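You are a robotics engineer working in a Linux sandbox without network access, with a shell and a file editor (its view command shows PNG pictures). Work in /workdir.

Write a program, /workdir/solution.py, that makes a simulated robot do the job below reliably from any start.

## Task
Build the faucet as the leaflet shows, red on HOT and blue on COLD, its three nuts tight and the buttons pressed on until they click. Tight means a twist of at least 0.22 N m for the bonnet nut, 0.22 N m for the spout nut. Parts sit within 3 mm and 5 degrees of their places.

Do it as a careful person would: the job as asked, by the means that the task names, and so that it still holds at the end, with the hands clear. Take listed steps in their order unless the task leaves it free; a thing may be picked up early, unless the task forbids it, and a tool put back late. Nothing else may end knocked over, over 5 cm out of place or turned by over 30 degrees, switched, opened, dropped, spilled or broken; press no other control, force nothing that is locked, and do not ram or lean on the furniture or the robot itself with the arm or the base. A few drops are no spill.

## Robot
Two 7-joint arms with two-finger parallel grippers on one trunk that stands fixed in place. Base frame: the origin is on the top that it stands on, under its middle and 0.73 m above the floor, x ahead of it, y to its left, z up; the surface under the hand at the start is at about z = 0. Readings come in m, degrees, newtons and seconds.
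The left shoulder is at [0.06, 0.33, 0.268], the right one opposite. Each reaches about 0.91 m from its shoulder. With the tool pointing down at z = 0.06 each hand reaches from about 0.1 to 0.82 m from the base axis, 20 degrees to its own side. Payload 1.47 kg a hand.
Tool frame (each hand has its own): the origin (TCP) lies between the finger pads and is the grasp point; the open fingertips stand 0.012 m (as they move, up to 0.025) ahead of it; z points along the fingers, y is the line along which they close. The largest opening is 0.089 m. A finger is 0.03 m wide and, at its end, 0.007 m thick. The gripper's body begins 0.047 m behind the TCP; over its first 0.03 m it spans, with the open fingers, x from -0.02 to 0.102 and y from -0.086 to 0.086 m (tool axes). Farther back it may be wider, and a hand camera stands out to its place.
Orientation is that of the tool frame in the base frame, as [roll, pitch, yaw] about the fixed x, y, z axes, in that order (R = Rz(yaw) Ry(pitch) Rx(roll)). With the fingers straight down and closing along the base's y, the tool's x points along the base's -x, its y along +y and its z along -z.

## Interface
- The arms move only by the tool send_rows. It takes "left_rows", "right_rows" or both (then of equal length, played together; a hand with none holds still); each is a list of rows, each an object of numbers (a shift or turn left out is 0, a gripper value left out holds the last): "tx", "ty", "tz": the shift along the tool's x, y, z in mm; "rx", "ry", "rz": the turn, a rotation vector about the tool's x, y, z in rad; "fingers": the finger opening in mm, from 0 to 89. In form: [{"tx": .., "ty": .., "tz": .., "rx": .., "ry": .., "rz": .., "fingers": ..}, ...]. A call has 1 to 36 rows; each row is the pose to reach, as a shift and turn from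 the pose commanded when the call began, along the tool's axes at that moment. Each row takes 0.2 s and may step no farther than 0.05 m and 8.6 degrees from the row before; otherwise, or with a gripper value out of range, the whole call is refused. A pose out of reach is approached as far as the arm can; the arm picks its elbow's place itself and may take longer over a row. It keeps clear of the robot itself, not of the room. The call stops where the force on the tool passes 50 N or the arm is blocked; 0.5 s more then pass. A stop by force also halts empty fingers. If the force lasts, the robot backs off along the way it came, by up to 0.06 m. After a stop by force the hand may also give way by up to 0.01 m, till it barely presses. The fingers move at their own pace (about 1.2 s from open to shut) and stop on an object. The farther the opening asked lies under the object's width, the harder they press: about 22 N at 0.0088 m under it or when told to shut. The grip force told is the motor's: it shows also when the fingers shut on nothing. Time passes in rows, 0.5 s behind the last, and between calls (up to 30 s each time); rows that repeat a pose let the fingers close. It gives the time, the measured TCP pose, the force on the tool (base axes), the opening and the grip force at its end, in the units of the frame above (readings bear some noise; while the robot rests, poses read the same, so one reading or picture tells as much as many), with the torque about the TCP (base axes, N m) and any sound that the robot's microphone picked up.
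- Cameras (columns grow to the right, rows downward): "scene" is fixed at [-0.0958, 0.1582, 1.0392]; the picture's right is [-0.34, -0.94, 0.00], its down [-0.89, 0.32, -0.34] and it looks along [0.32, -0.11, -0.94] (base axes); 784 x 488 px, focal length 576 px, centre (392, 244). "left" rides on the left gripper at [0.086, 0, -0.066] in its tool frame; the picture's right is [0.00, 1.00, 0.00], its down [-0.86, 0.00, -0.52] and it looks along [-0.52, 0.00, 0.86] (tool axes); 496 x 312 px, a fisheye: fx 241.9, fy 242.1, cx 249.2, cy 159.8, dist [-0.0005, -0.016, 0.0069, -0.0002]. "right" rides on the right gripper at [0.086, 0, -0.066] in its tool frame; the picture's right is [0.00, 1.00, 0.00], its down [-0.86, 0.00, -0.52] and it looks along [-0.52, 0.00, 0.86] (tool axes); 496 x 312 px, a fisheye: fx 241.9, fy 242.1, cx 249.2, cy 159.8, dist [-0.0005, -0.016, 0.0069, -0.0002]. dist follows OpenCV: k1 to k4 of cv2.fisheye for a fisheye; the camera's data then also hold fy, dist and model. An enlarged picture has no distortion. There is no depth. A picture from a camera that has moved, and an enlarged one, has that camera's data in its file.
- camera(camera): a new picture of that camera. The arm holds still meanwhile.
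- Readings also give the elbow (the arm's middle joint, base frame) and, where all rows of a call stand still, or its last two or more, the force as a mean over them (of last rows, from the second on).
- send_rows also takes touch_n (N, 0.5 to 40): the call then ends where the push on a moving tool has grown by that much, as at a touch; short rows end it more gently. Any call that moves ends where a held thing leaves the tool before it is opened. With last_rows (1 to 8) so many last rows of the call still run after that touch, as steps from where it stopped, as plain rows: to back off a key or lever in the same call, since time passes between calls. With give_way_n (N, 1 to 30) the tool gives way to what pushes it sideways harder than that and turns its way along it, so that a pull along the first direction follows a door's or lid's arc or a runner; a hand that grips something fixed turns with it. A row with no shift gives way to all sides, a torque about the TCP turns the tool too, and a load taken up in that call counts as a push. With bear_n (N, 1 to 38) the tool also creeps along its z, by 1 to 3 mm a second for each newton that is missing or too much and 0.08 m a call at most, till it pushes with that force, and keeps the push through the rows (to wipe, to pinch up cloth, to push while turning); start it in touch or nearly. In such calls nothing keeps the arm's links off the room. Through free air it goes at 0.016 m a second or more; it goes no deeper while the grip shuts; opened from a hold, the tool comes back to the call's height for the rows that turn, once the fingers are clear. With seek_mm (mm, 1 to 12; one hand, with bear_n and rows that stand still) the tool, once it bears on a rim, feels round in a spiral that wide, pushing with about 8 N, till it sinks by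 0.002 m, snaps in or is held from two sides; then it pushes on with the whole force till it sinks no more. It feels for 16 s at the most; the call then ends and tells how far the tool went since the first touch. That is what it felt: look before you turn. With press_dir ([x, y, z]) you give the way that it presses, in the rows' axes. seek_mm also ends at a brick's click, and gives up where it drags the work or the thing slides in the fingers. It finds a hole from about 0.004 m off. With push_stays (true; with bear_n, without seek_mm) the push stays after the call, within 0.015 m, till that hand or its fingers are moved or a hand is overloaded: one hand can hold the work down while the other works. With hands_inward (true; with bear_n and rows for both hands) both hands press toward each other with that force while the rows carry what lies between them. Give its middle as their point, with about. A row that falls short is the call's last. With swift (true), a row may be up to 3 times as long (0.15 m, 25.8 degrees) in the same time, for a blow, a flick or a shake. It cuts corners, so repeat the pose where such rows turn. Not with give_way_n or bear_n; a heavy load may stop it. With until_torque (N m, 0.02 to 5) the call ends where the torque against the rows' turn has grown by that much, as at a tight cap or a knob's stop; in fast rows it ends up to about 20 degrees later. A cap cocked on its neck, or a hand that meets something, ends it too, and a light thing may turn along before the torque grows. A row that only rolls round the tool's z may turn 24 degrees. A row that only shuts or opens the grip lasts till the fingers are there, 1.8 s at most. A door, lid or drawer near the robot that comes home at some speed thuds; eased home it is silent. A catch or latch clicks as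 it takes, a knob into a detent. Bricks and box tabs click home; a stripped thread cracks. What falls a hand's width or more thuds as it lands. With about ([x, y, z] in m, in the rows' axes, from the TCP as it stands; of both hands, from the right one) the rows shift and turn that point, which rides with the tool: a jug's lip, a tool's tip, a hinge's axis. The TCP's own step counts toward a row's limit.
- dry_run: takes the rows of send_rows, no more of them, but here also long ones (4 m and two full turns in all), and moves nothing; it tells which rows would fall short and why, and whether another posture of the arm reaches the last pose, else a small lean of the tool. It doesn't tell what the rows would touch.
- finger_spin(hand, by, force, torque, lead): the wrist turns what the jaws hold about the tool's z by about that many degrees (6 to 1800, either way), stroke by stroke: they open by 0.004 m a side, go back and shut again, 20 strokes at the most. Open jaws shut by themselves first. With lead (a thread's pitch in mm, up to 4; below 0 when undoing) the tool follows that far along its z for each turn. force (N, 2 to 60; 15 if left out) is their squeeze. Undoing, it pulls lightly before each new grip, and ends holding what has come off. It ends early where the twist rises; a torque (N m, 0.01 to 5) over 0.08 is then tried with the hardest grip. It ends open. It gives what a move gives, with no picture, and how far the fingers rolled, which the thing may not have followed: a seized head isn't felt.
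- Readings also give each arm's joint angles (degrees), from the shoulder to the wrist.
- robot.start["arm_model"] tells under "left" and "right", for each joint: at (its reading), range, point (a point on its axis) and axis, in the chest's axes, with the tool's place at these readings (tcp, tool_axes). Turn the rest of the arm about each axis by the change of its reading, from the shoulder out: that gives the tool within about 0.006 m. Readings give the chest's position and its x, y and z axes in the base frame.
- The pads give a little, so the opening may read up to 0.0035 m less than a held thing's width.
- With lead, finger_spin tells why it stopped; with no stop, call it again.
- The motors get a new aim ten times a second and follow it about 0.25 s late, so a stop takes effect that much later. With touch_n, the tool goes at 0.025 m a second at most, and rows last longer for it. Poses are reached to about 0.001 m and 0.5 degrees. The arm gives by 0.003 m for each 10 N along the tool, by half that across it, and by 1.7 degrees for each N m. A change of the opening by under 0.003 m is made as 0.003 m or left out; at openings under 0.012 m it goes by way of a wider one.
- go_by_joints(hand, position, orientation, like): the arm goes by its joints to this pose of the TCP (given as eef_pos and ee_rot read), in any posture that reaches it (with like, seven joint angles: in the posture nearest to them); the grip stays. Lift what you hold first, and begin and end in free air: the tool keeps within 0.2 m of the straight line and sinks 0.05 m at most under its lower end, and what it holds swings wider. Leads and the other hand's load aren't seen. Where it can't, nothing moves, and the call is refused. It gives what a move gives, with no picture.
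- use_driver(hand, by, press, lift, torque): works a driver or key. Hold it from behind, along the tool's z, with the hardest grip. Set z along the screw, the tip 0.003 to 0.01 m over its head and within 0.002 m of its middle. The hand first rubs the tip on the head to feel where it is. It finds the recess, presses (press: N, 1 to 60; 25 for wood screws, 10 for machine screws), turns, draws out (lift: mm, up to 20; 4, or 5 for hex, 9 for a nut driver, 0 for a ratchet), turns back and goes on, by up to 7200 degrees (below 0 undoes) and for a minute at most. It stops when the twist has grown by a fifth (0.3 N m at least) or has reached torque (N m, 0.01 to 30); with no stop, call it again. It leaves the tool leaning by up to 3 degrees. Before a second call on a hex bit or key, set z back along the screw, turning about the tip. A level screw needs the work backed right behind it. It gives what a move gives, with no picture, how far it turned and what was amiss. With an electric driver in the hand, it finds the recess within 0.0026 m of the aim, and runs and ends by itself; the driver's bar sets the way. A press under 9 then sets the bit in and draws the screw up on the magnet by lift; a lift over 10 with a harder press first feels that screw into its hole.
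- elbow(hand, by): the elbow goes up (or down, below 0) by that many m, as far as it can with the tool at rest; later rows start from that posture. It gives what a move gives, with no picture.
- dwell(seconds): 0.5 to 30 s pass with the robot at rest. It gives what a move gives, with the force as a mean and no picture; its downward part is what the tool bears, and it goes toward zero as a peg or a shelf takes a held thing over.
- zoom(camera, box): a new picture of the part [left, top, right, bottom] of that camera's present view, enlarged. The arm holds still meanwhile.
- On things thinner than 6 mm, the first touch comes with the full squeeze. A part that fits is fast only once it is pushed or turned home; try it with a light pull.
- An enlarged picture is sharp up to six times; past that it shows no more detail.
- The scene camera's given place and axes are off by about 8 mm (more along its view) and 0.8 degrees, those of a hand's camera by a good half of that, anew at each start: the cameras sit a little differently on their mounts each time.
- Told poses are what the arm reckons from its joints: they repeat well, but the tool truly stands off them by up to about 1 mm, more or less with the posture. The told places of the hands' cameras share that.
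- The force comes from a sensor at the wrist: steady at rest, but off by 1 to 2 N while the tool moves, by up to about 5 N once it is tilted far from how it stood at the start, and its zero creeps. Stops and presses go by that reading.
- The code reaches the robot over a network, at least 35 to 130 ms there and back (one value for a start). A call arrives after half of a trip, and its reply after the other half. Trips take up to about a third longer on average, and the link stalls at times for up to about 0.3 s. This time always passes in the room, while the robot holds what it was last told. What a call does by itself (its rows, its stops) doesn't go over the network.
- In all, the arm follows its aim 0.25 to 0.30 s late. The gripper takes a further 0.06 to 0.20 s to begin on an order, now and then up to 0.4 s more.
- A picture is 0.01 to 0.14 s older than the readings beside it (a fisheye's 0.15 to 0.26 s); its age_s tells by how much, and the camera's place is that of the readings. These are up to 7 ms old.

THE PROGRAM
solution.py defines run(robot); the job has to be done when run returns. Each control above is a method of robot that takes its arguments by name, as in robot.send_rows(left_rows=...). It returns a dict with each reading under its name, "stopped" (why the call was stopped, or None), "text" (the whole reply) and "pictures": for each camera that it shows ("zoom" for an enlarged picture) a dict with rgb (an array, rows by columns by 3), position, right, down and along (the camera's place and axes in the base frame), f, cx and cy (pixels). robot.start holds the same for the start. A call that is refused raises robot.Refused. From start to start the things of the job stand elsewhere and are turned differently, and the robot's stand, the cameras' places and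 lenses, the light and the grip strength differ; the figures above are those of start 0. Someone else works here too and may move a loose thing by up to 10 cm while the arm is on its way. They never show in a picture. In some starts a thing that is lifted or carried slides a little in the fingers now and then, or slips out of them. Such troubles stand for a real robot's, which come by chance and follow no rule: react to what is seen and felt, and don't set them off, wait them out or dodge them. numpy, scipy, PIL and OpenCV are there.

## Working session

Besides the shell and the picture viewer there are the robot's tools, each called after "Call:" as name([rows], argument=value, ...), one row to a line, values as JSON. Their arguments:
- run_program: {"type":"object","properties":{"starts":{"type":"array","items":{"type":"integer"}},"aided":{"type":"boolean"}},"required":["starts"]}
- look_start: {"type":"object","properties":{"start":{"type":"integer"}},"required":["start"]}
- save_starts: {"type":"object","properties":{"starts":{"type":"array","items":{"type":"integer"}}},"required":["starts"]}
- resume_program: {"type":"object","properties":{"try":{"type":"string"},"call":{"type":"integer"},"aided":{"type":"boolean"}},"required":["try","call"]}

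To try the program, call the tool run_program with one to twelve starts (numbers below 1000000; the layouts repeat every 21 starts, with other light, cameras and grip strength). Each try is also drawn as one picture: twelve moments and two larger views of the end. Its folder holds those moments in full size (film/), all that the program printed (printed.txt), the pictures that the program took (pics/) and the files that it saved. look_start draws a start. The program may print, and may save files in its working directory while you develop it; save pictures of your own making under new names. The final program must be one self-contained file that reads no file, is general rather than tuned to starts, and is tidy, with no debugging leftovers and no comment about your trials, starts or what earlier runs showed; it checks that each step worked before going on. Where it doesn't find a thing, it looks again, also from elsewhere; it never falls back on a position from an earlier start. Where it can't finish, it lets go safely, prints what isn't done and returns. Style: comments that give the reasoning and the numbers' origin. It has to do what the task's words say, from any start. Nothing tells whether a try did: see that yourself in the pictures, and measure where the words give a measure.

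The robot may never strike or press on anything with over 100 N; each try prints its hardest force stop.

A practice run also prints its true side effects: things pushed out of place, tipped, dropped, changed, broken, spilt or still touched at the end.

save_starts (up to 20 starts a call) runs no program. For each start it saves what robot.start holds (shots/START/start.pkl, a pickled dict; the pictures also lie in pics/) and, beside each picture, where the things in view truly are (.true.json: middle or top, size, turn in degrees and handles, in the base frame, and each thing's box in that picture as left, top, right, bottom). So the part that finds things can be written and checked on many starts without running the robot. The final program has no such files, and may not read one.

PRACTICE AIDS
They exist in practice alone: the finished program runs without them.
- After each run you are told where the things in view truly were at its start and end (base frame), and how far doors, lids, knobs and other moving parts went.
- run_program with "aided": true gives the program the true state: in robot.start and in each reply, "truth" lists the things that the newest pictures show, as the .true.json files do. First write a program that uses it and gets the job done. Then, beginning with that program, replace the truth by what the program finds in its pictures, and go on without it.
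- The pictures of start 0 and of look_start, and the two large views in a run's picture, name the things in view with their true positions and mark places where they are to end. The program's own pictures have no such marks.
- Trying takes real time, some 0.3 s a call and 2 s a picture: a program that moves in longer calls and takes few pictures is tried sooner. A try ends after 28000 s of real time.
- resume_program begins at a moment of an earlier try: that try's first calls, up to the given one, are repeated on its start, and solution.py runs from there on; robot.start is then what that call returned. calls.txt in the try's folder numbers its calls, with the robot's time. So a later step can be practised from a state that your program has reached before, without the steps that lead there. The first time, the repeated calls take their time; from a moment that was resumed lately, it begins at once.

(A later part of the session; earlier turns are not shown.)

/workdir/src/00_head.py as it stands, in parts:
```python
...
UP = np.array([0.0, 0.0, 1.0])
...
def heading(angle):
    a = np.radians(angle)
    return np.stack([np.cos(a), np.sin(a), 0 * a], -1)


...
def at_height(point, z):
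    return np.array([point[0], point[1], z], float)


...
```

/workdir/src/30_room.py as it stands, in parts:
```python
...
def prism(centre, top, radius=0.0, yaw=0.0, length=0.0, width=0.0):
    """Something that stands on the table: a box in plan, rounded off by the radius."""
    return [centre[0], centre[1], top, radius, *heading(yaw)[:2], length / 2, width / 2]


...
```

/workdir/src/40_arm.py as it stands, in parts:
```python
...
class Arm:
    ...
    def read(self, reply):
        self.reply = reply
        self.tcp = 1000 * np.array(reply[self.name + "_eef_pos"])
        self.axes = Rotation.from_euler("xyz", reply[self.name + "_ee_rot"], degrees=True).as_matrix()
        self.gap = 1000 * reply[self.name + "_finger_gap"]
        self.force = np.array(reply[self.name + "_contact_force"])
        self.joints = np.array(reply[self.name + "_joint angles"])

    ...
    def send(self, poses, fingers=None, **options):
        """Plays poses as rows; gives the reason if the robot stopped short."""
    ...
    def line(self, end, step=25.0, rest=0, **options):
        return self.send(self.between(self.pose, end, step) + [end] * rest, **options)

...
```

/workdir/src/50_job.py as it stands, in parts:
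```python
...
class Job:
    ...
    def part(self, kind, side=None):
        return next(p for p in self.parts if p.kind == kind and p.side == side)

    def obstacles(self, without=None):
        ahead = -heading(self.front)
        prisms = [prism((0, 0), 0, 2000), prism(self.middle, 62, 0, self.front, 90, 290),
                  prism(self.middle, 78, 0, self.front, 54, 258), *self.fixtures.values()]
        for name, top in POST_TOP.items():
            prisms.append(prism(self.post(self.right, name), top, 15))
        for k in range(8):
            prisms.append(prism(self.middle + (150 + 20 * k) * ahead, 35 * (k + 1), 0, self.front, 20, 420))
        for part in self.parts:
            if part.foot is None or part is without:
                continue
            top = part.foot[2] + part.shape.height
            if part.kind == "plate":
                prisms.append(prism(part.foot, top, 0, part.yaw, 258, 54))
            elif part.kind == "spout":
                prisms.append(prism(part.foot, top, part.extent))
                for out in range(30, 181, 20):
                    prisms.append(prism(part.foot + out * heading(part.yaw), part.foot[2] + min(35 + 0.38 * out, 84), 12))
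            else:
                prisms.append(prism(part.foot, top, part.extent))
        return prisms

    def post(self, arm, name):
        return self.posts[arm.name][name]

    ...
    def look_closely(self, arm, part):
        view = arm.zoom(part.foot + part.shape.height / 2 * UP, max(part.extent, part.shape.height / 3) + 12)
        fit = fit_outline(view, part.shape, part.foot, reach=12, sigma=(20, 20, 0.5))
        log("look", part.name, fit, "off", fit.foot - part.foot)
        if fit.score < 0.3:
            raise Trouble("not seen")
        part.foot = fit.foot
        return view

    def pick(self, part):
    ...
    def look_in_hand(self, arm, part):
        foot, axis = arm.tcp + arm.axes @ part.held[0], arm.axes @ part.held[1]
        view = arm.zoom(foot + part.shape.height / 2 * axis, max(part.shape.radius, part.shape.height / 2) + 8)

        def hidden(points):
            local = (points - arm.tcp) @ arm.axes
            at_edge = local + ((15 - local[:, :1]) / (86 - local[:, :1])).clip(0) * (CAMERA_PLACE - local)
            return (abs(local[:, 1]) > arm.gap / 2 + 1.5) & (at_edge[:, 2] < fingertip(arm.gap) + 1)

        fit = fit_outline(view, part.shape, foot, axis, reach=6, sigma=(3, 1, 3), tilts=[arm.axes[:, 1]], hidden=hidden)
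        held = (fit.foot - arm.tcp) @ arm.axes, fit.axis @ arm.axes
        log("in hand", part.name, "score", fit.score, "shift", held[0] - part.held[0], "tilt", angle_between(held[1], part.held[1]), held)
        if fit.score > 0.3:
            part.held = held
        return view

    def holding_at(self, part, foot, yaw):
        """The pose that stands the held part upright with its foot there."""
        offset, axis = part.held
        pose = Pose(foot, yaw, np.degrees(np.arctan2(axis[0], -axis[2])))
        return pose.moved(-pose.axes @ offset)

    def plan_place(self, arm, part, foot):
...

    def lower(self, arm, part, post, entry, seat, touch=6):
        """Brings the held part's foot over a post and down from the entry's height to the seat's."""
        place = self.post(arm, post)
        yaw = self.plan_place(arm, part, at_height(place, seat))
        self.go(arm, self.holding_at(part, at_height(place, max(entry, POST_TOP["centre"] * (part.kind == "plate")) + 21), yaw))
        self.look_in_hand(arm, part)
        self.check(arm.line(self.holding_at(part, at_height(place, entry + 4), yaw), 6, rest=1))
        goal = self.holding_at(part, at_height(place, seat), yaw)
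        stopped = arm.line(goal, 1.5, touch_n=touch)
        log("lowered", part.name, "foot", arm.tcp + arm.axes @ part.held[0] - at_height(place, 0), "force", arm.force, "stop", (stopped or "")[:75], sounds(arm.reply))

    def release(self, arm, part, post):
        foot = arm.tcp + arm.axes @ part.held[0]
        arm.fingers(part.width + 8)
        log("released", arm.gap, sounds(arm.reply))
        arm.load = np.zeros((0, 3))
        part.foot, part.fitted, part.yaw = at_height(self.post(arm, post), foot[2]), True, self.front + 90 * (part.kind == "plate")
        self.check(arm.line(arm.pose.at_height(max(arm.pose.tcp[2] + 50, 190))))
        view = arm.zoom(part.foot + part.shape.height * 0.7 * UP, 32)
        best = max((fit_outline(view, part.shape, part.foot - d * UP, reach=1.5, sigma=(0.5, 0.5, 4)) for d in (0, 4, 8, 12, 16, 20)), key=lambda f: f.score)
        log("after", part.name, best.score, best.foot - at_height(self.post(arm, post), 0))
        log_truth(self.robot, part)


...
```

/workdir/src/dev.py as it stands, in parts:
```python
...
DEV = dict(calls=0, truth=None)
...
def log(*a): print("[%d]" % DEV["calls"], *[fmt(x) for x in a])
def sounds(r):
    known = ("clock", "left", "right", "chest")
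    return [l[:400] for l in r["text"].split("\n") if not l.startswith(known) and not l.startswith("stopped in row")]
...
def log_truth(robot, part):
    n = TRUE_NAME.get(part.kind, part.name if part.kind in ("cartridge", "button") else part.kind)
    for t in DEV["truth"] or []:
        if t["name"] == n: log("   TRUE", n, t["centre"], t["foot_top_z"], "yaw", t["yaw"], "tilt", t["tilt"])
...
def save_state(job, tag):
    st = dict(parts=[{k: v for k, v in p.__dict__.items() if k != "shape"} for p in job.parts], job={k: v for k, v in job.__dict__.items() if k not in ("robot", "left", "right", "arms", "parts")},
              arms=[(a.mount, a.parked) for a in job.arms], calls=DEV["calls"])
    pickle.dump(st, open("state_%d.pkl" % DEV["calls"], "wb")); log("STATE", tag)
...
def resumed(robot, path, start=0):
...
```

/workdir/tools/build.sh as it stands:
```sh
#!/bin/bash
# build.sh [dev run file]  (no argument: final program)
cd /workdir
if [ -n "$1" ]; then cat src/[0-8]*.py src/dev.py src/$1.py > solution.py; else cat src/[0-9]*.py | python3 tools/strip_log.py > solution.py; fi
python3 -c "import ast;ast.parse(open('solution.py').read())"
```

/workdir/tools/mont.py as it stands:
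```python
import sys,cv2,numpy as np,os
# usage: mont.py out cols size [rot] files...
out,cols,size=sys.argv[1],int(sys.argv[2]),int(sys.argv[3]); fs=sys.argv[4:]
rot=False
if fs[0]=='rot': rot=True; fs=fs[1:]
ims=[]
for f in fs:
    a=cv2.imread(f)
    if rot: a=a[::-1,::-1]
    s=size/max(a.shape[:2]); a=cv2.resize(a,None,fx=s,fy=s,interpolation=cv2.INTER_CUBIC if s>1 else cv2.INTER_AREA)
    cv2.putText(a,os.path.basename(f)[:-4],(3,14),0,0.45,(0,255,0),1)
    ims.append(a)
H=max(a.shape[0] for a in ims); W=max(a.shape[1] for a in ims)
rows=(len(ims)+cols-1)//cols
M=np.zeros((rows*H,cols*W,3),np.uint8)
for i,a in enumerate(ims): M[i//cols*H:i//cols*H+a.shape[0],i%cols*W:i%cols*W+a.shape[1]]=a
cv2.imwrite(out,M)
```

Call:
resume_program(try="009_start0", call=57, aided=true)

```text
start 0: the program crashed; ended at 152 s after 30 calls; force stops 0; side effects: none; picture: runs/012_start0/film.png
truly, at the start (base frame, m): cover plate middle [0.233, -0.082, 0.007], turned -91.0 degrees; valve seal middle [0.166, -0.141, 0.007], turned -103.0 degrees; hot cartridge middle [0.175, 0.144, 0.037], turned -93.0 degrees; valve shroud middle [0.323, -0.246, 0.025], turned -92.0 degrees; cross handle middle [0.406, 0.142, 0.008], turned -70.0 degrees; valve seal middle [0.246, -0.347, 0.007], turned -120.0 degrees; cold cartridge middle [0.18, 0.244, 0.037], turned -93.0 degrees; valve shroud middle [0.332, -0.381, 0.025], turned -93.0 degrees; cross handle middle [0.383, 0.272, 0.008], turned -47.0 degrees; spray diverter middle [0.177, 0.194, 0.022], turned -93.0 degrees; bearing ring middle [0.52, -0.258, 0.004], turned -72.0 degrees; swivel spout middle [0.395, 0.381, 0.056], turned -101.0 degrees; bonnet nut middle [0.251, 0.164, 0.009], turned -97.0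 degrees; hot button middle [0.389, -0.373, 0.006], turned -124.0 degrees; bonnet nut middle [0.315, 0.174, 0.009], turned -68.0 degrees; cold button middle [0.398, -0.217, 0.006], turned -121.0 degrees
truly, at the end (base frame, m): cover plate middle [0.36, -0.05, 0.07], turned -90.0 degrees; hot cartridge middle [0.175, 0.144, 0.037], turned -92.0 degrees; valve shroud middle [0.323, -0.246, 0.025], turned -92.0 degrees; cross handle middle [0.406, 0.142, 0.008], turned -70.0 degrees; valve seal middle [0.36, -0.151, 0.11], turned -141.0 degrees; cold cartridge middle [0.18, 0.244, 0.037], turned -92.0 degrees; valve shroud middle [0.332, -0.381, 0.025], turned -93.0 degrees; cross handle middle [0.383, 0.272, 0.008], turned -47.0 degrees; spray diverter middle [0.36, -0.05, 0.116], turned -80.0 degrees; swivel spout middle [0.395, 0.381, 0.056], turned -101.0 degrees; bonnet nut middle [0.251, 0.164, 0.009], turned -97.0 degrees; hot button middle [0.389, -0.373, 0.006], turned -124.0 degrees; bonnet nut middle [0.315, 0.174, 0.009], turned -68.0 degrees; cold button middle [0.398, -0.217, 0.006], turned -121.0 degrees; spout nut middle [0.45, -0.261, 0.011], turned -105.0 degrees; leaflet middle [0.566, 0.003, 0.133], turned -90.0 degrees
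[60] plan hot seal left ([ 166. -141.   32.] 285.00 0) cost 13.73 room 76.00 True
[62] look hot seal ([ 165.12 -141.54    0.25] [0. 0. 1.] 0.87) off [-0.88 -0.54  0.25]
[64] at grasp [-0.82 -0.36  0.55] [0.  0.3 0.3]
[65] gripped hot seal 16.80 22.20 [0.1 0.3 0.4] [-0.82 -0.26  0.55]
[66] lifted 16.80 [ 0.1  0.5 -0.2]
[68] in hand hot seal score 0.27 shift [-0.33  1.55  0.9 ] tilt 0.17 ([-0.42  1.55 33.45] [ 0. -0. -1.])
[70] lowered hot seal foot [  0.73  -0.51 106.75] force [ 0.1  0.1 -0.1] stop stopped in row 7 (left hand): the force on the tool changed by as much as w []
[71] released 26.90 []
[73] after hot seal 0.42 [-0.53  0.12 99.59]
[73]    TRUE valve seal [0.36, 0.053, 0.08] [0.073, 0.087] yaw -119.00 tilt 0
[73]    TRUE valve seal [0.246, -0.347, 0.007] [0.0, 0.014] yaw -120.00 tilt 0
[74] plan cold seal left ([ 246. -347.   32.] 285.00 0) cost 21.76 room 23.45 True
[76] look cold seal ([ 244.69 -346.76    0.08] [0. 0. 1.] 0.89) off [-1.31  0.24  0.08]
[78] at grasp [-0.19  0.06 -0.48] [ 0.2 -0.1  0.4]
[79] gripped cold seal 16.00 21.80 [-0.1  0.   0.7] [-0.29  0.16  0.22]
[80] lifted 16.00 [ 0.3  0.3 -0.2]
[82] in hand cold seal score 0.30 shift [-2.11  0.37  2.17] tilt 1.85 ([-1.93  0.37 34.39] [ 0.03 -0.   -1.  ])
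[84] lowered cold seal foot [  0.23   0.08 105.86] force [0.  0.4 0.1] stop stopped in row 7 (left hand): the force on the tool changed by as much as w []
[85] released 26.90 []
[87] after cold seal 0.50 [ -0.28   0.03 103.37]
[87]    TRUE valve seal [0.36, 0.053, 0.08] [0.073, 0.087] yaw -119.00 tilt 0
[87]    TRUE valve seal [0.36, -0.151, 0.11] [0.097, 0.123] yaw -141.00 tilt 32
[87] STATE seals
Traceback (most recent call last):
  File "solution.py", line 839, in run
    p = job.part("ring"); arm = job.pick(p); job.lower(arm, p, "centre", 132, 70); job.release(arm, p, "centre")
                                ~~~~~~~~^^^
  File "solution.py", line 705, in pick
    arm, pose = self.plan_grasp(part)
                ~~~~~~~~~~~~~~~^^^^^^
  File "solution.py", line 693, in plan_grasp
    raise Trouble("no hand can get at it")
<run_path>.Trouble: no hand can get at it
```

```bash
cd /workdir; ls runs/012_start0/pics | grep png | tr '\n' ' '; python3 tools/mont.py v/a.png 3 440 $(ls runs/012_start0/pics/*zoom.png | tail -6)
```

```text
074_zoom.png 081_zoom.png 088_zoom.png 093_zoom.png 097_zoom.png 104_zoom.png 110_zoom.png 
```

View /workdir/v/a.png

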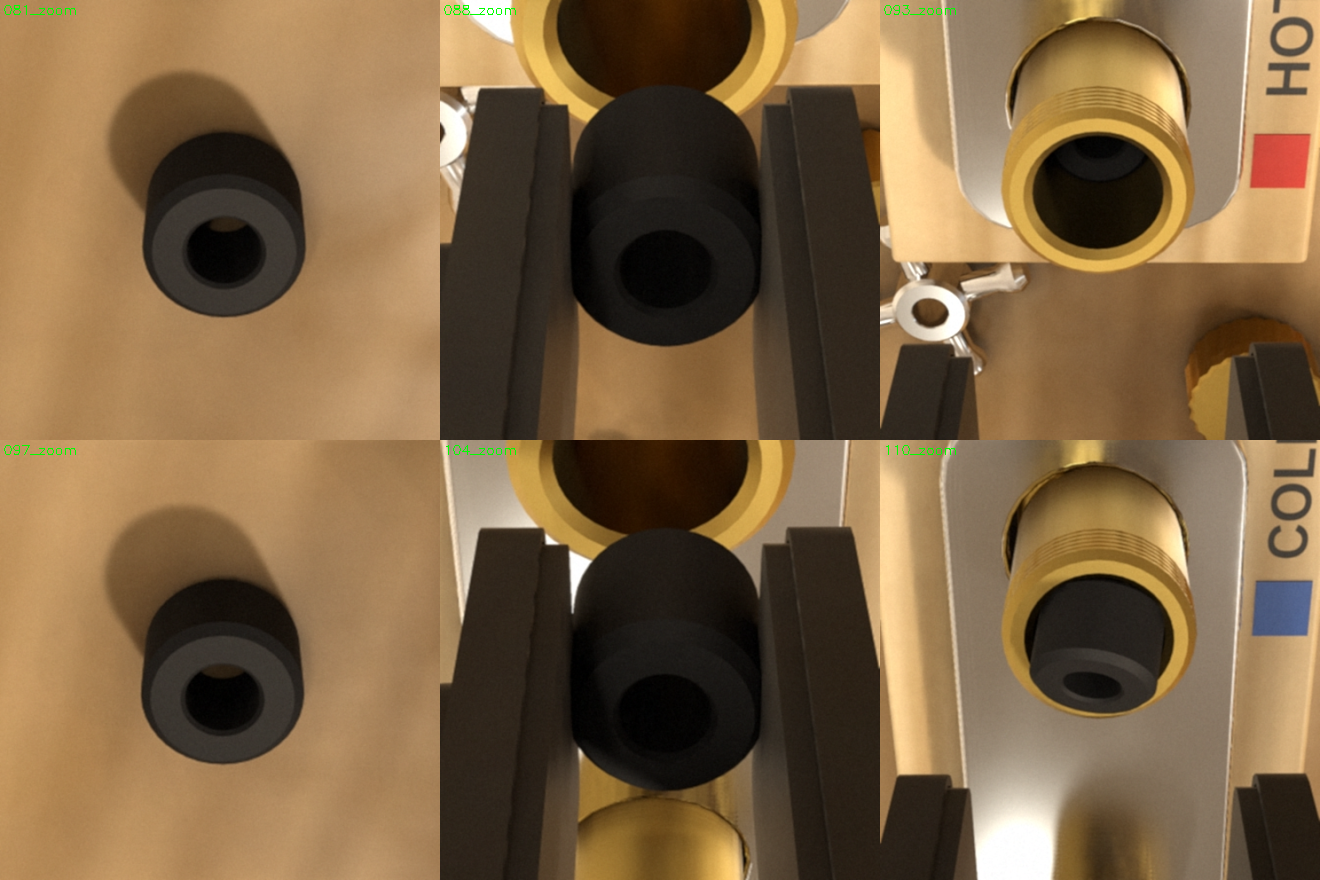

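```bash
cd /workdir; df -h . | tail -1; du -sh runs; cat tools/truth.py; python3 - <<'EOF'
import json,glob
for i in range(20):
    seen={}
    for f in glob.glob('/workdir/shots/%d/pics/*.true.json'%i):
        d=json.load(open(f))
        d=d['things'] if isinstance(d,dict) and 'things' in d else d
        for t in d:
            if 'leaf' in t['name'] or 'body' in t['name'] or 'stand' in t['name']: seen[t['name']]=t
    print(i,[{k:v for k,v in t.items() if k in('name','centre','size','yaw','tilt','foot_top_z')} for t in seen.values()])
EOF
```

```text
/dev/vda        252G  1.6G   80G   2% /
176M	runs
import json,numpy as np
def things(i):
    seen={}
    for c in ('scene','left','right'):
        for x in json.load(open(f'/workdir/shots/{i}/pics/000_{c}.true.json'))['things']: seen[(x['name'],tuple(x['centre']))]=x
    return list(seen.values())
0 []
1 []
2 []
3 []
4 []
5 []
6 []
7 []
8 []
9 []
10 []
11 []
12 []
13 []
14 []
15 []
16 []
17 []
18 []
19 []
```

```bash
cd /workdir; python3 - <<'EOF'
import json,glob
for f in sorted(glob.glob('/workdir/runs/012_start0/pics/*.json'))[-3:]:
    print(f, open(f).read()[:600])
EOF
python3 tools/mont.py v/a.png 2 660 runs/012_start0/film/11*.png shots/3/pics/000_scene.png shots/7/pics/000_scene.png shots/11/pics/000_scene.png
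```

```text
/workdir/runs/012_start0/pics/097_zoom.json {"position": [0.2668, -0.4297, 0.1623], "right": [-0.9663, -0.2576, 0.0002], "down": [-0.2205, 0.8276, 0.5161], "along": [-0.1331, 0.4988, -0.8565], "f": 1632.6, "cx": 249.1, "cy": 336.7, "age_s": 0.228}
/workdir/runs/012_start0/pics/104_zoom.json {"position": [0.3579, -0.2385, 0.2275], "right": [-1.0, 0.0009, 0.0027], "down": [0.0022, 0.8546, 0.5193], "along": [-0.0018, 0.5193, -0.8546], "f": 1571.0, "cx": 249.1, "cy": -86.1, "age_s": 0.233}
/workdir/runs/012_start0/pics/110_zoom.json {"position": [0.3578, -0.2372, 0.2586], "right": [-1.0, 0.001, 0.0006], "down": [0.0011, 0.8742, 0.4855], "along": [-0.0001, 0.4855, -0.8742], "f": 1256.4, "cx": 246.1, "cy": 227.4, "age_s": 0.256}
```

View /workdir/v/a.png

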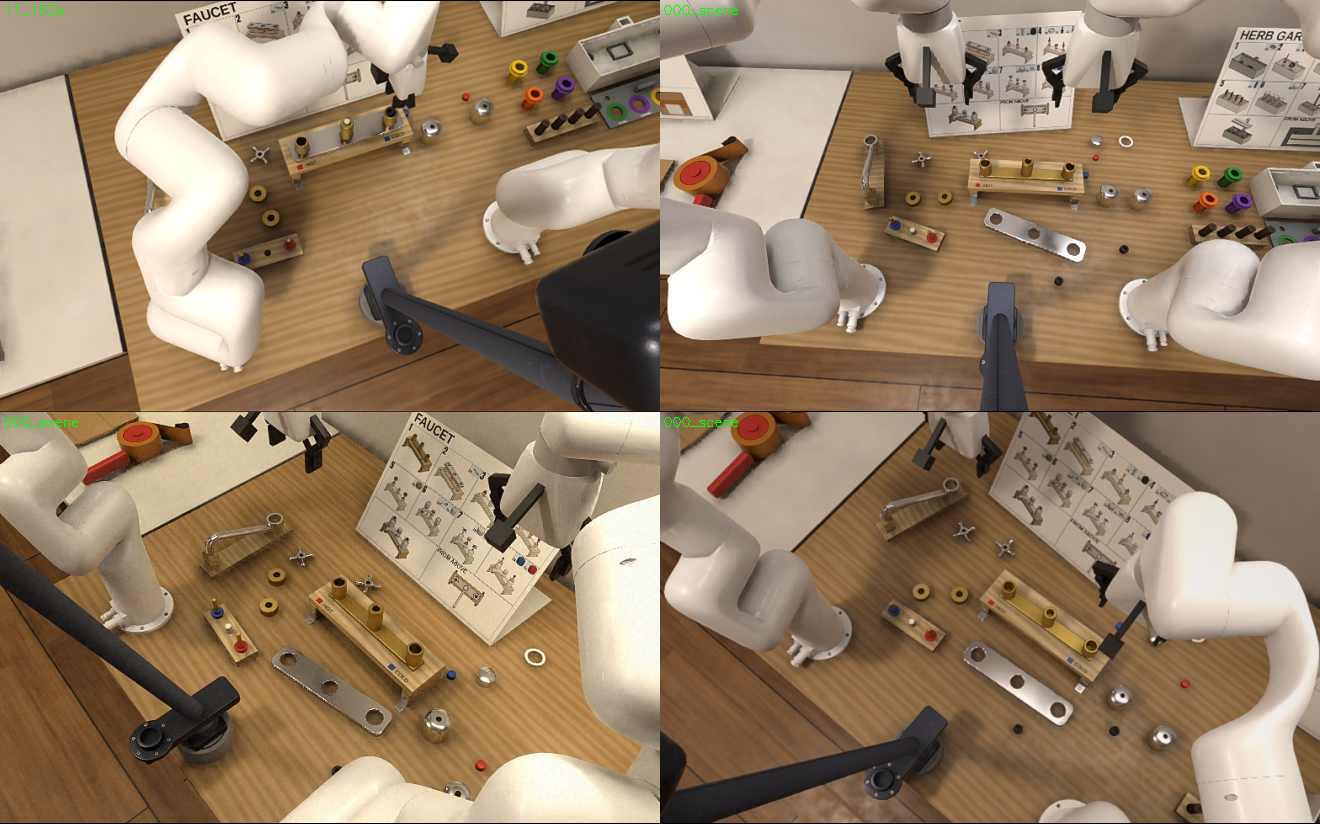

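```bash
cd /workdir; cat > tools/ortho_scene.py <<'EOF'
import sys,json,cv2,numpy as np
out=[]
for i in map(int,sys.argv[1:]):
    c=json.load(open(f'/workdir/shots/{i}/pics/000_scene.json')); im=cv2.imread(f'/workdir/shots/{i}/pics/000_scene.png')
    xs=np.arange(720,150,-2.)/1000; ys=np.arange(400,-400,-2.)/1000
    X,Y=np.meshgrid(xs,ys,indexing='ij'); P=np.stack([X,Y,0*X],-1)-c['position']
    q=P@np.array([c['right'],c['down'],c['along']]).T
    uv=(q[...,:2]/q[...,2:]*c['f']+[c['cx'],c['cy']]).astype(np.float32)
    o=cv2.remap(im,uv,None,cv2.INTER_LINEAR)
    for x in range(200,701,100): cv2.line(o,(0,(720-x)//2),(400,(720-x)//2),(0,255,0) if x==500 else (0,120,0),1)
    for y in range(-300,301,100): cv2.line(o,((400-y)//2,0),((400-y)//2,400),(0,255,0) if y==0 else (0,120,0),1)
    cv2.putText(o,str(i),(5,20),0,0.7,(0,0,255),2); out.append(o)
while len(out)%4: out.append(0*out[0])
cv2.imwrite('/workdir/v/a.png',np.vstack([np.hstack(out[k:k+4]) for k in range(0,len(out),4)]))
EOF
python3 tools/ortho_scene.py 0 1 2 3 4 5 6 7 8 9 10 11 12 13 14 15
```

```text
(no output)
```

View /workdir/v/a.png

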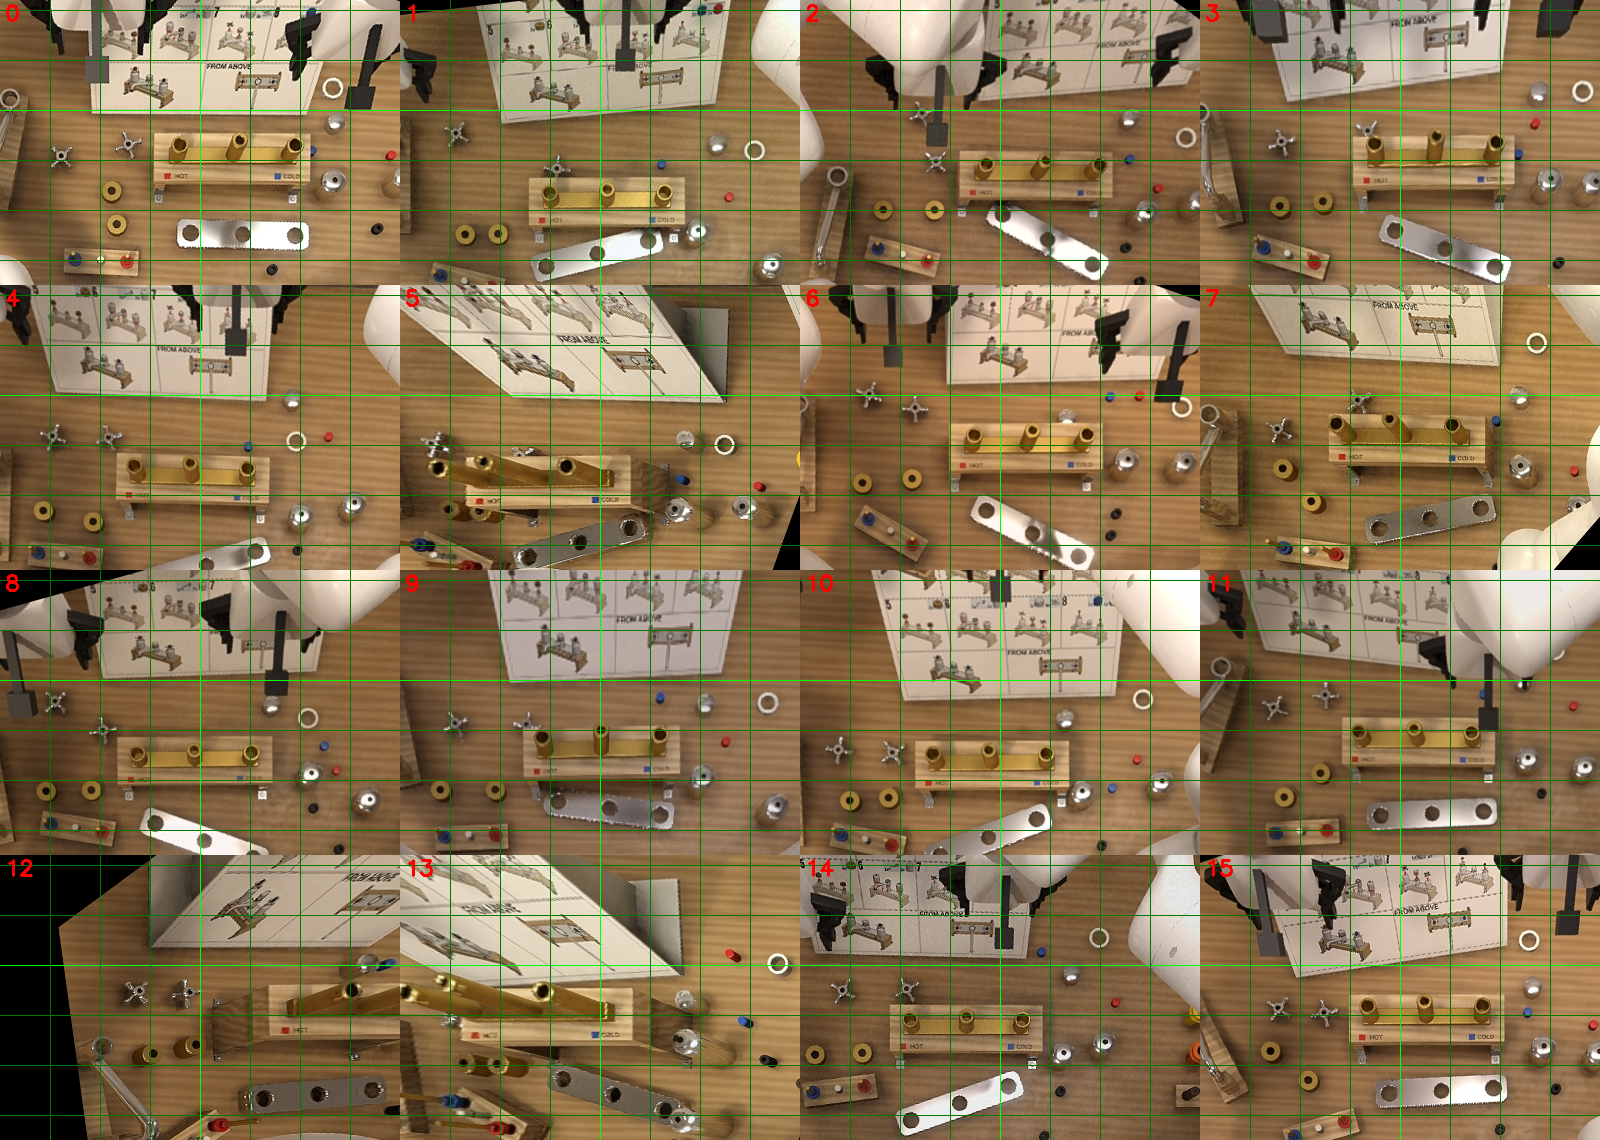

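```bash
cd /workdir; python3 - <<'EOF'
s=open('/workdir/src/50_job.py').read()
s=s.replace('''        for k in range(8):
            prisms.append(prism(self.middle + (150 + 20 * k) * ahead, 35 * (k + 1), 0, self.front, 20, 420))
''','''        for k in range(8):
            prisms.append(prism((495 + 9 + 18 * k, 3), 34 * (k + 1), 0, 180, 18, 430))
''')
s=s.replace('''        if fit.score > 0.3:
            part.held = held
''','''        keep("hand", part.kind, view, arm.tcp, arm.axes, arm.gap, part.held)
''')
s=s.replace('''    def lower(self, arm, part, post, entry, seat, touch=6):''','''    def lower(self, arm, part, post, entry, seat, touch=6, off=(0, 0, 0), need=3):''')
s=s.replace('''        place = self.post(arm, post)
        yaw = self.plan_place''','''        place = self.post(arm, post) + off
        yaw = self.plan_place''')
s=s.replace('''sounds(arm.reply))

    def release''','''sounds(arm.reply))
        if (arm.tcp + arm.axes @ part.held[0])[2] > entry - need - 1:
            stopped = arm.send([arm.pose] * 2, bear_n=8, seek_mm=4)
            log("sought", part.name, "foot", arm.tcp + arm.axes @ part.held[0] - at_height(self.post(arm, post), 0), "force", arm.force, "stop", stopped, sounds(arm.reply), arm.reply["clock"])
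            self.look_in_hand(arm, part)

    def release''')
s=s.replace('''        log("after", part.name''','''        keep("after", part.kind, view, part.foot, arm.tcp, arm.axes, arm.gap)
        log("after", part.name''')
s=s.replace('''        log("look", part.name''','''        keep("look", part.kind, view, part.foot)
        log("look", part.name''')
open('/workdir/src/50_job.py','w').write(s)
s=open('/workdir/src/dev.py').read()
s+='''def keep(tag, kind, view, *rest):
    d = dict(view.__dict__); d["rgb"] = cv2.imencode(".png", view.rgb[..., ::-1])[1]
    with open("kept.pkl", "ab") as f: pickle.dump((DEV["calls"], tag, kind, d, rest), f)
'''
open('/workdir/src/dev.py','w').write(s)
EOF
cat > src/dev_x.py <<'EOF'


def run(robot):
    robot, job = resumed(robot, "/workdir/runs/009_start0/state_57.pkl")
    for side, off in (("hot", (2.5, 0, 0)), ("cold", (0, 2.5, 0))):
        p = job.part("seal", side); arm = job.pick(p); job.lower(arm, p, side, 109, 109 - 6, off=off); job.release(arm, p, side)
    save_state(job, "seals")
    p = job.part("ring"); arm = job.pick(p); job.lower(arm, p, "centre", 132, 70, need=12); job.release(arm, p, "centre")
    save_state(job, "ring")
    for side in ("hot", "cold"):
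        p = job.part("cartridge", side); arm = job.pick(p); job.lower(arm, p, side, 109, 109 - 26); job.release(arm, p, side)
    save_state(job, "cartridges")
EOF
tools/build.sh dev_x
```

```text
(no output)
```

Call:
resume_program(try="009_start0", call=57, aided=true)

```text
start 0: the program crashed; ended at 177 s after 41 calls; force stops 0; side effects: none; picture: runs/013_start0/film.png
truly, at the start (base frame, m): cover plate middle [0.233, -0.082, 0.007], turned -91.0 degrees; valve seal middle [0.166, -0.141, 0.007], turned -103.0 degrees; hot cartridge middle [0.175, 0.144, 0.037], turned -93.0 degrees; valve shroud middle [0.323, -0.246, 0.025], turned -92.0 degrees; cross handle middle [0.406, 0.142, 0.008], turned -70.0 degrees; valve seal middle [0.246, -0.347, 0.007], turned -120.0 degrees; cold cartridge middle [0.18, 0.244, 0.037], turned -93.0 degrees; valve shroud middle [0.332, -0.381, 0.025], turned -93.0 degrees; cross handle middle [0.383, 0.272, 0.008], turned -47.0 degrees; spray diverter middle [0.177, 0.194, 0.022], turned -93.0 degrees; bearing ring middle [0.52, -0.258, 0.004], turned -72.0 degrees; swivel spout middle [0.395, 0.381, 0.056], turned -101.0 degrees; bonnet nut middle [0.251, 0.164, 0.009], turned -97.0 degrees; hot button middle [0.389, -0.373, 0.006], turned -124.0 degrees; bonnet nut middle [0.315, 0.174, 0.009], turned -68.0 degrees; cold button middle [0.398, -0.217, 0.006], turned -121.0 degrees
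truly, at the end (base frame, m): cover plate middle [0.36, -0.05, 0.07], turned -90.0 degrees; valve seal middle [0.36, 0.052, 0.08], turned -116.0 degrees; hot cartridge middle [0.175, 0.144, 0.037], turned -92.0 degrees; valve shroud middle [0.323, -0.246, 0.025], turned -92.0 degrees; cross handle middle [0.406, 0.142, 0.008], turned -70.0 degrees; valve seal middle [0.36, -0.153, 0.11], turned -134.0 degrees; cold cartridge middle [0.18, 0.244, 0.037], turned -92.0 degrees; valve shroud middle [0.332, -0.381, 0.025], turned -93.0 degrees; cross handle middle [0.383, 0.272, 0.008], turned -47.0 degrees; spray diverter middle [0.36, -0.05, 0.116], turned -80.0 degrees; bearing ring middle [0.415, -0.134, 0.004], turned -30.0 degrees; swivel spout middle [0.395, 0.381, 0.056], turned -101.0 degrees; bonnet nut middle [0.251, 0.164, 0.009], turned -97.0 degrees; hot button middle [0.389, -0.373, 0.006], turned -124.0 degrees; bonnet nut middle [0.315, 0.174, 0.009], turned -68.0 degrees; cold button middle [0.398, -0.217, 0.006], turned -121.0 degrees
eased 26.90 []
[75] after hot seal 0.39 [-0.16  0.35 98.96]
[75]    TRUE valve seal [0.36, 0.052, 0.08] [0.073, 0.087] yaw -116.00 tilt 0
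[75]    TRUE valve seal [0.246, -0.347, 0.007] [0.0, 0.014] yaw -120.00 tilt 0
[76] plan cold seal left ([ 246. -347.   32.] 285.00 0) cost 21.76 room 23.45 True
[78] look cold seal ([ 244.67 -346.62    0.14] [0. 0. 1.] 0.87) off [-1.33  0.38  0.14]
[80] at grasp [ 0.03 -0.38  0.76] [ 0.3  0.4 -0.1]
[81] gripped cold seal 16.30 21.60 [0.3 0.3 0.1] [-0.17 -0.38  0.66]
[82] lifted 16.00 [0.2 0.1 0. ]
[84] in hand cold seal score 0.40 shift [-2.29  1.69 -0.43] tilt 0.16 ([-2.72  1.69 32.22] [ 0.01  0.   -1.  ])
[86] lowered cold seal foot [  0.06  -0.63 104.55] force [ 0.4 -0.4  2.5] stop  []
[87] released 26.40 []
[89] after cold seal 0.45 [ 1.78 -0.06 95.06]
[89]    TRUE valve seal [0.36, 0.052, 0.08] [0.073, 0.087] yaw -116.00 tilt 0
[89]    TRUE valve seal [0.36, -0.153, 0.11] [0.098, 0.122] yaw -134.00 tilt 26
[89] STATE seals
[91] plan ring right ([ 520.   -261.32   27.22] 270.00 -8) cost 34.57 room 9.85 True
[93] look ring ([ 520.61 -259.63    0.65] [0. 0. 1.] 0.91) off [ 0.61 -1.63  0.65]
[95] at grasp [-0.91  0.45  0.53] [ 0.2 -0.3 -0.1]
[96] gripped ring 38.80 22.00 [ 0.1 -0.1  0. ] [-0.81  0.45  0.53]
[97] lifted 38.80 [ 0.1 -0.2 -0.4]
Traceback (most recent call last):
  File "solution.py", line 847, in run
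    p = job.part("ring"); arm = job.pick(p); job.lower(arm, p, "centre", 132, 70, need=12); job.release(arm, p, "centre")
                                             ~~~~~~~~~^^^^^^^^^^^^^^^^^^^^^^^^^^^^^^^^^^^^
  File "solution.py", line 767, in lower
    self.go(arm, self.holding_at(part, at_height(place, max(entry, POST_TOP["centre"] * (part.kind == "plate")) + 21), yaw))
    ~~~~~~~^^^^^^^^^^^^^^^^^^^^^^^^^^^^^^^^^^^^^^^^^^^^^^^^^^^^^^^^^^^^^^^^^^^^^^^^^^^^^^^^^^^^^^^^^^^^^^^^^^^^^^^^^^^^^^^^^
  File "solution.py", line 621, in go
    self.check(arm.send(arm.route(goal, self.obstacles(without)) + [goal], **options))
    ~~~~~~~~~~^^^^^^^^^^^^^^^^^^^^^^^^^^^^^^^^^^^^^^^^^^^^^^^^^^^^^^^^^^^^^^^^^^^^^^^^
  File "solution.py", line 617, in check
    raise Trouble(stopped)
<run_path>.Trouble: stopped in row 20 (right hand): the held thing left the tool; the commanded pose is now the measured one
```

```bash
cd /workdir; head -9 runs/013_start0/printed.txt | cut -c1-700; python3 tools/mont.py v/a.png 4 330 $(ls runs/013_start0/pics/*zoom.png | tail -8); tail -22 runs/013_start0/calls.txt | tr '\n' ';'
```

```text
[60] plan hot seal left ([ 166. -141.   32.] 285.00 0) cost 13.73 room 76.00 True
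[62] look hot seal ([ 164.95 -141.25    0.26] [0. 0. 1.] 0.86) off [-1.05 -0.25  0.26]
[64] at grasp [-0.75 -0.05  0.05] [0.1 0.2 0.2]
[65] gripped hot seal 16.80 21.80 [-0.1  0.1  0.8] [-0.75 -0.15  1.25]
[66] lifted 16.80 [0.  0.1 0. ]
[68] in hand hot seal score 0.35 shift [-2.07  1.39  2.77] tilt 0.44 ([-2.09  1.39 36.02] [ 0.01 -0.   -1.  ])
[70] lowered hot seal foot [  0.09  -0.07 107.05] force [0.1 0.7 0.2] stop stopped in row 7 (left hand): the force on the tool changed by as much as w []
[71] sought hot seal foot [  0.89   1.5  101.56] force [-0.6  0.3  1.1] stop stopped in row 2 (left hand): it sank and bears again, or is held from two sides; the commanded pose is now the measured one ['the left tool went since the first touch: [-0.0017, 0.0016, -0.0054]'] 131.80
[72] in hand hot seal score 0.36 shift [-0.73  1.09  2.3 ] tilt 0.74 ([-0.75  1.09 35.55] [-0.01 -0.   -1.  ])
77 139.4 s send_rows;78 139.6 s zoom;79 140.6 s send_rows;80 142.1 s send_rows;81 143.1 s send_rows;82 145.0 s send_rows;83 148.1 s send_rows;84 148.2 s zoom;85 149.7 s send_rows;86 151.7 s send_rows;87 152.8 s send_rows;88 154.0 s send_rows;89 154.1 s zoom;90 161.7 s send_rows;91 161.9 s dry_run;92 166.4 s send_rows;93 166.5 s zoom;94 167.8 s send_rows;95 169.2 s send_rows;96 170.8 s send_rows;97 172.7 s send_rows;98 177.4 s send_rows;
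```

View /workdir/v/a.png

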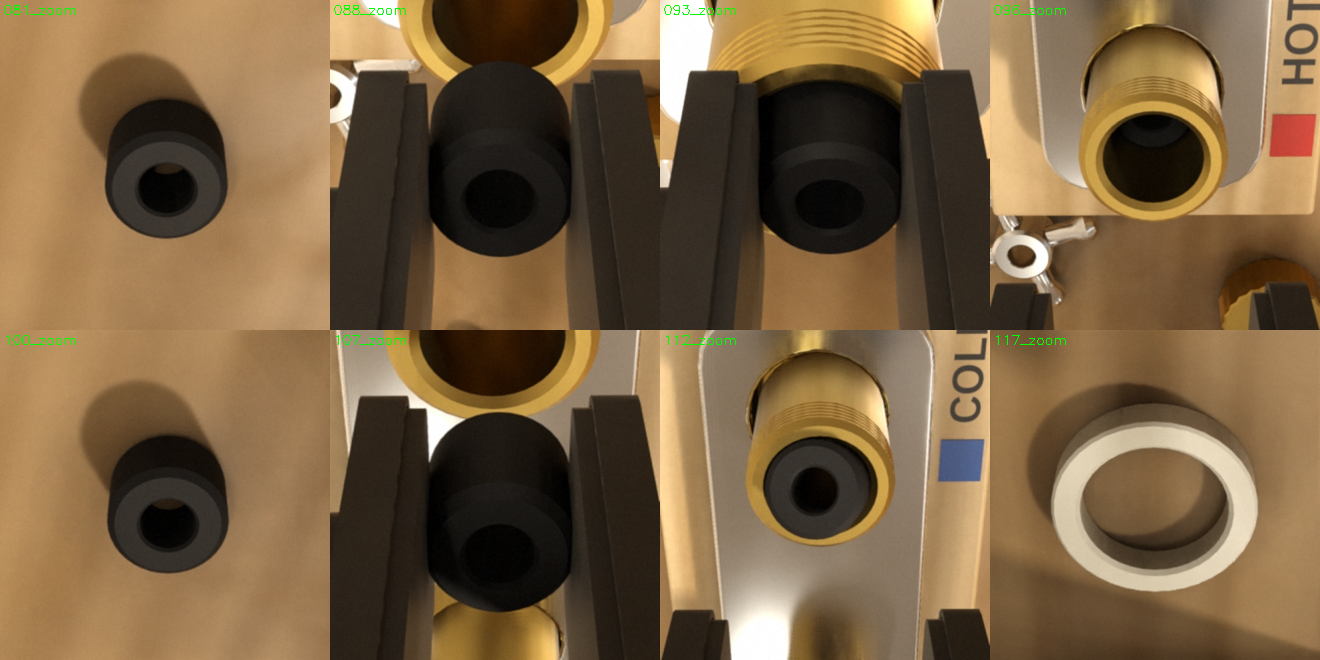

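```bash
cd /workdir; python3 - <<'EOF'
import pickle
st=pickle.load(open('/workdir/runs/013_start0/state_89.pkl','rb')); st['calls']=97
pickle.dump(st,open('/workdir/runs/013_start0/state_97.pkl','wb'))
EOF
cat > src/dev_x.py <<'EOF'


def run(robot):
    robot, job = resumed(robot, "/workdir/runs/013_start0/state_97.pkl")
    arm = job.right; p = job.part("ring"); p.foot = None
    job.left.parked = True
    foot = np.array([520.61, -259.63, 30.65])
    p.held = (foot - arm.tcp) @ arm.axes * [1, 0, 1], UP @ arm.axes
    arm.load = p.held[0] + 20 * heading(np.arange(0, 360, 30.0))
    place = job.post(arm, "centre"); p.held_yaw = 0
    yaw = job.plan_place(arm, p, at_height(place, 70))
    route = arm.route(job.holding_at(p, at_height(place, 153), yaw), job.obstacles())
    log(len(route), yaw)
    job.look_in_hand(arm, p)
    for k in range(0, len(route), 4):
        s = arm.send(route[k:k + 4])
        log(k, arm.pose, arm.gap, arm.reply["right_finger_force"], arm.force, s, sounds(arm.reply))
        job.look_in_hand(arm, p)
        if s: break
    log_truth(robot, p)
EOF
tools/build.sh dev_x
```

```text
(no output)
```

Call:
resume_program(try="013_start0", call=97, aided=true)

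```text
start 0: the program ran to its end; ended at 188 s after 18 calls; force stops 0; side effects: faucet ring is still touched; picture: runs/014_start0/film.png
truly, at the start (base frame, m): cover plate middle [0.233, -0.082, 0.007], turned -91.0 degrees; valve seal middle [0.166, -0.141, 0.007], turned -103.0 degrees; hot cartridge middle [0.175, 0.144, 0.037], turned -93.0 degrees; valve shroud middle [0.323, -0.246, 0.025], turned -92.0 degrees; cross handle middle [0.406, 0.142, 0.008], turned -70.0 degrees; valve seal middle [0.246, -0.347, 0.007], turned -120.0 degrees; cold cartridge middle [0.18, 0.244, 0.037], turned -93.0 degrees; valve shroud middle [0.332, -0.381, 0.025], turned -93.0 degrees; cross handle middle [0.383, 0.272, 0.008], turned -47.0 degrees; spray diverter middle [0.177, 0.194, 0.022], turned -93.0 degrees; bearing ring middle [0.52, -0.258, 0.004], turned -72.0 degrees; swivel spout middle [0.395, 0.381, 0.056], turned -101.0 degrees; bonnet nut middle [0.251, 0.164, 0.009], turned -97.0 degrees; hot button middle [0.389, -0.373, 0.006], turned -124.0 degrees; bonnet nut middle [0.315, 0.174, 0.009], turned -68.0 degrees; cold button middle [0.398, -0.217, 0.006], turned -121.0 degrees
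truly, at the end (base frame, m): cover plate middle [0.36, -0.05, 0.07], turned -90.0 degrees; valve seal middle [0.36, 0.052, 0.08], turned -116.0 degrees; hot cartridge middle [0.175, 0.144, 0.037], turned -92.0 degrees; valve shroud middle [0.323, -0.246, 0.025], turned -92.0 degrees; cross handle middle [0.406, 0.142, 0.008], turned -70.0 degrees; cold cartridge middle [0.18, 0.244, 0.037], turned -92.0 degrees; valve shroud middle [0.332, -0.381, 0.025], turned -93.0 degrees; cross handle middle [0.383, 0.272, 0.008], turned -47.0 degrees; spray diverter middle [0.36, -0.05, 0.116], turned -80.0 degrees; bearing ring middle [0.36, -0.052, 0.156], turned 123.0 degrees; swivel spout middle [0.395, 0.381, 0.056], turned -101.0 degrees; bonnet nut middle [0.251, 0.164, 0.009], turned -97.0 degrees; hot button middle [0.389, -0.373, 0.006], turned -124.0 degrees; bonnet nut middle [0.315, 0.174, 0.009], turned -68.0 degrees; cold button middle [0.398, -0.217, 0.006], turned -121.0 degrees; spout nut middle [0.45, -0.261, 0.011], turned -105.0 degrees
[98] 32 105.01
[99] in hand ring score 0.74 shift [-0.13 -0.35  1.51] tilt 0.41 ([ 0.64 -0.35 28.72] [-0.13  0.   -0.99])
[100] 0 ([ 520.3  -262.7   214.68] 269.90 -8.10) 39.30 22.10 [ 0.2  0.  -0.3] None []
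[101] in hand ring score 0.66 shift [-0.26 -0.27  1.69] tilt 0.17 ([ 0.51 -0.27 28.9 ] [-0.14  0.   -0.99])
[102] 4 ([ 504.59 -223.29  214.68] 298.81 -8.10) 39.30 22.00 [ 0.1 -0.3 -0.3] None []
[103] in hand ring score 0.66 shift [-1.64  0.35  2.25] tilt 1.06 ([-0.87  0.35 29.46] [-0.12  0.   -0.99])
[104] 8 ([ 485.58 -186.15  214.68] 327.71 -8.10) 39.30 21.30 [ 0.4  0.  -0.1] None []
[105] in hand ring score 0.70 shift [-0.27  0.59  0.83] tilt 0.24 ([ 0.5   0.59 28.05] [-0.14  0.   -0.99])
[106] 12 ([ 463.56 -151.55  214.68] 356.62 -8.10) 39.30 21.30 [ 0.1 -0.4 -0.2] None []
[107] in hand ring score 0.69 shift [-0.74  1.24  1.56] tilt 0.15 ([ 0.03  1.24 28.78] [-0.14  0.   -0.99])
[108] 16 ([ 438.83 -119.73  214.68] 385.52 -8.10) 39.30 21.70 [ 0.3 -0.4 -0.1] None []
[109] in hand ring score 0.71 shift [-1.2   0.76  1.49] tilt 0.29 ([-0.43  0.76 28.71] [-0.14  0.   -0.99])
[110] 20 ([411.71 -90.88 214.68] 414.43 -8.10) 39.30 22.70 [ 0.3 -0.1 -0.2] None []
[111] in hand ring score 0.61 shift [-1.04  0.89  0.77] tilt 0.04 ([-0.27  0.89 27.98] [-0.14  0.   -0.99])
[112] 24 ([382.53 -65.17 214.68] 443.33 -8.10) 39.30 22.00 [ 0.  -0.1 -0.1] None []
[113] in hand ring score 0.47 shift [ 0.05  0.87 -0.67] tilt 0.71 ([ 0.82  0.87 26.54] [-0.15  0.   -0.99])
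[114] 28 ([359.49 -48.04 180.05] 105.01 -8.10) 39.30 21.90 [ 0.1 -0.1  0.2] None []
[115] in hand ring score 0.66 shift [-1.82 -0.18  1.64] tilt 0.17 ([-1.05 -0.18 28.85] [-0.14  0.   -0.99])
[115]    TRUE bearing ring [0.36, -0.052, 0.156] [0.152, 0.16] yaw 123.00 tilt 0
```

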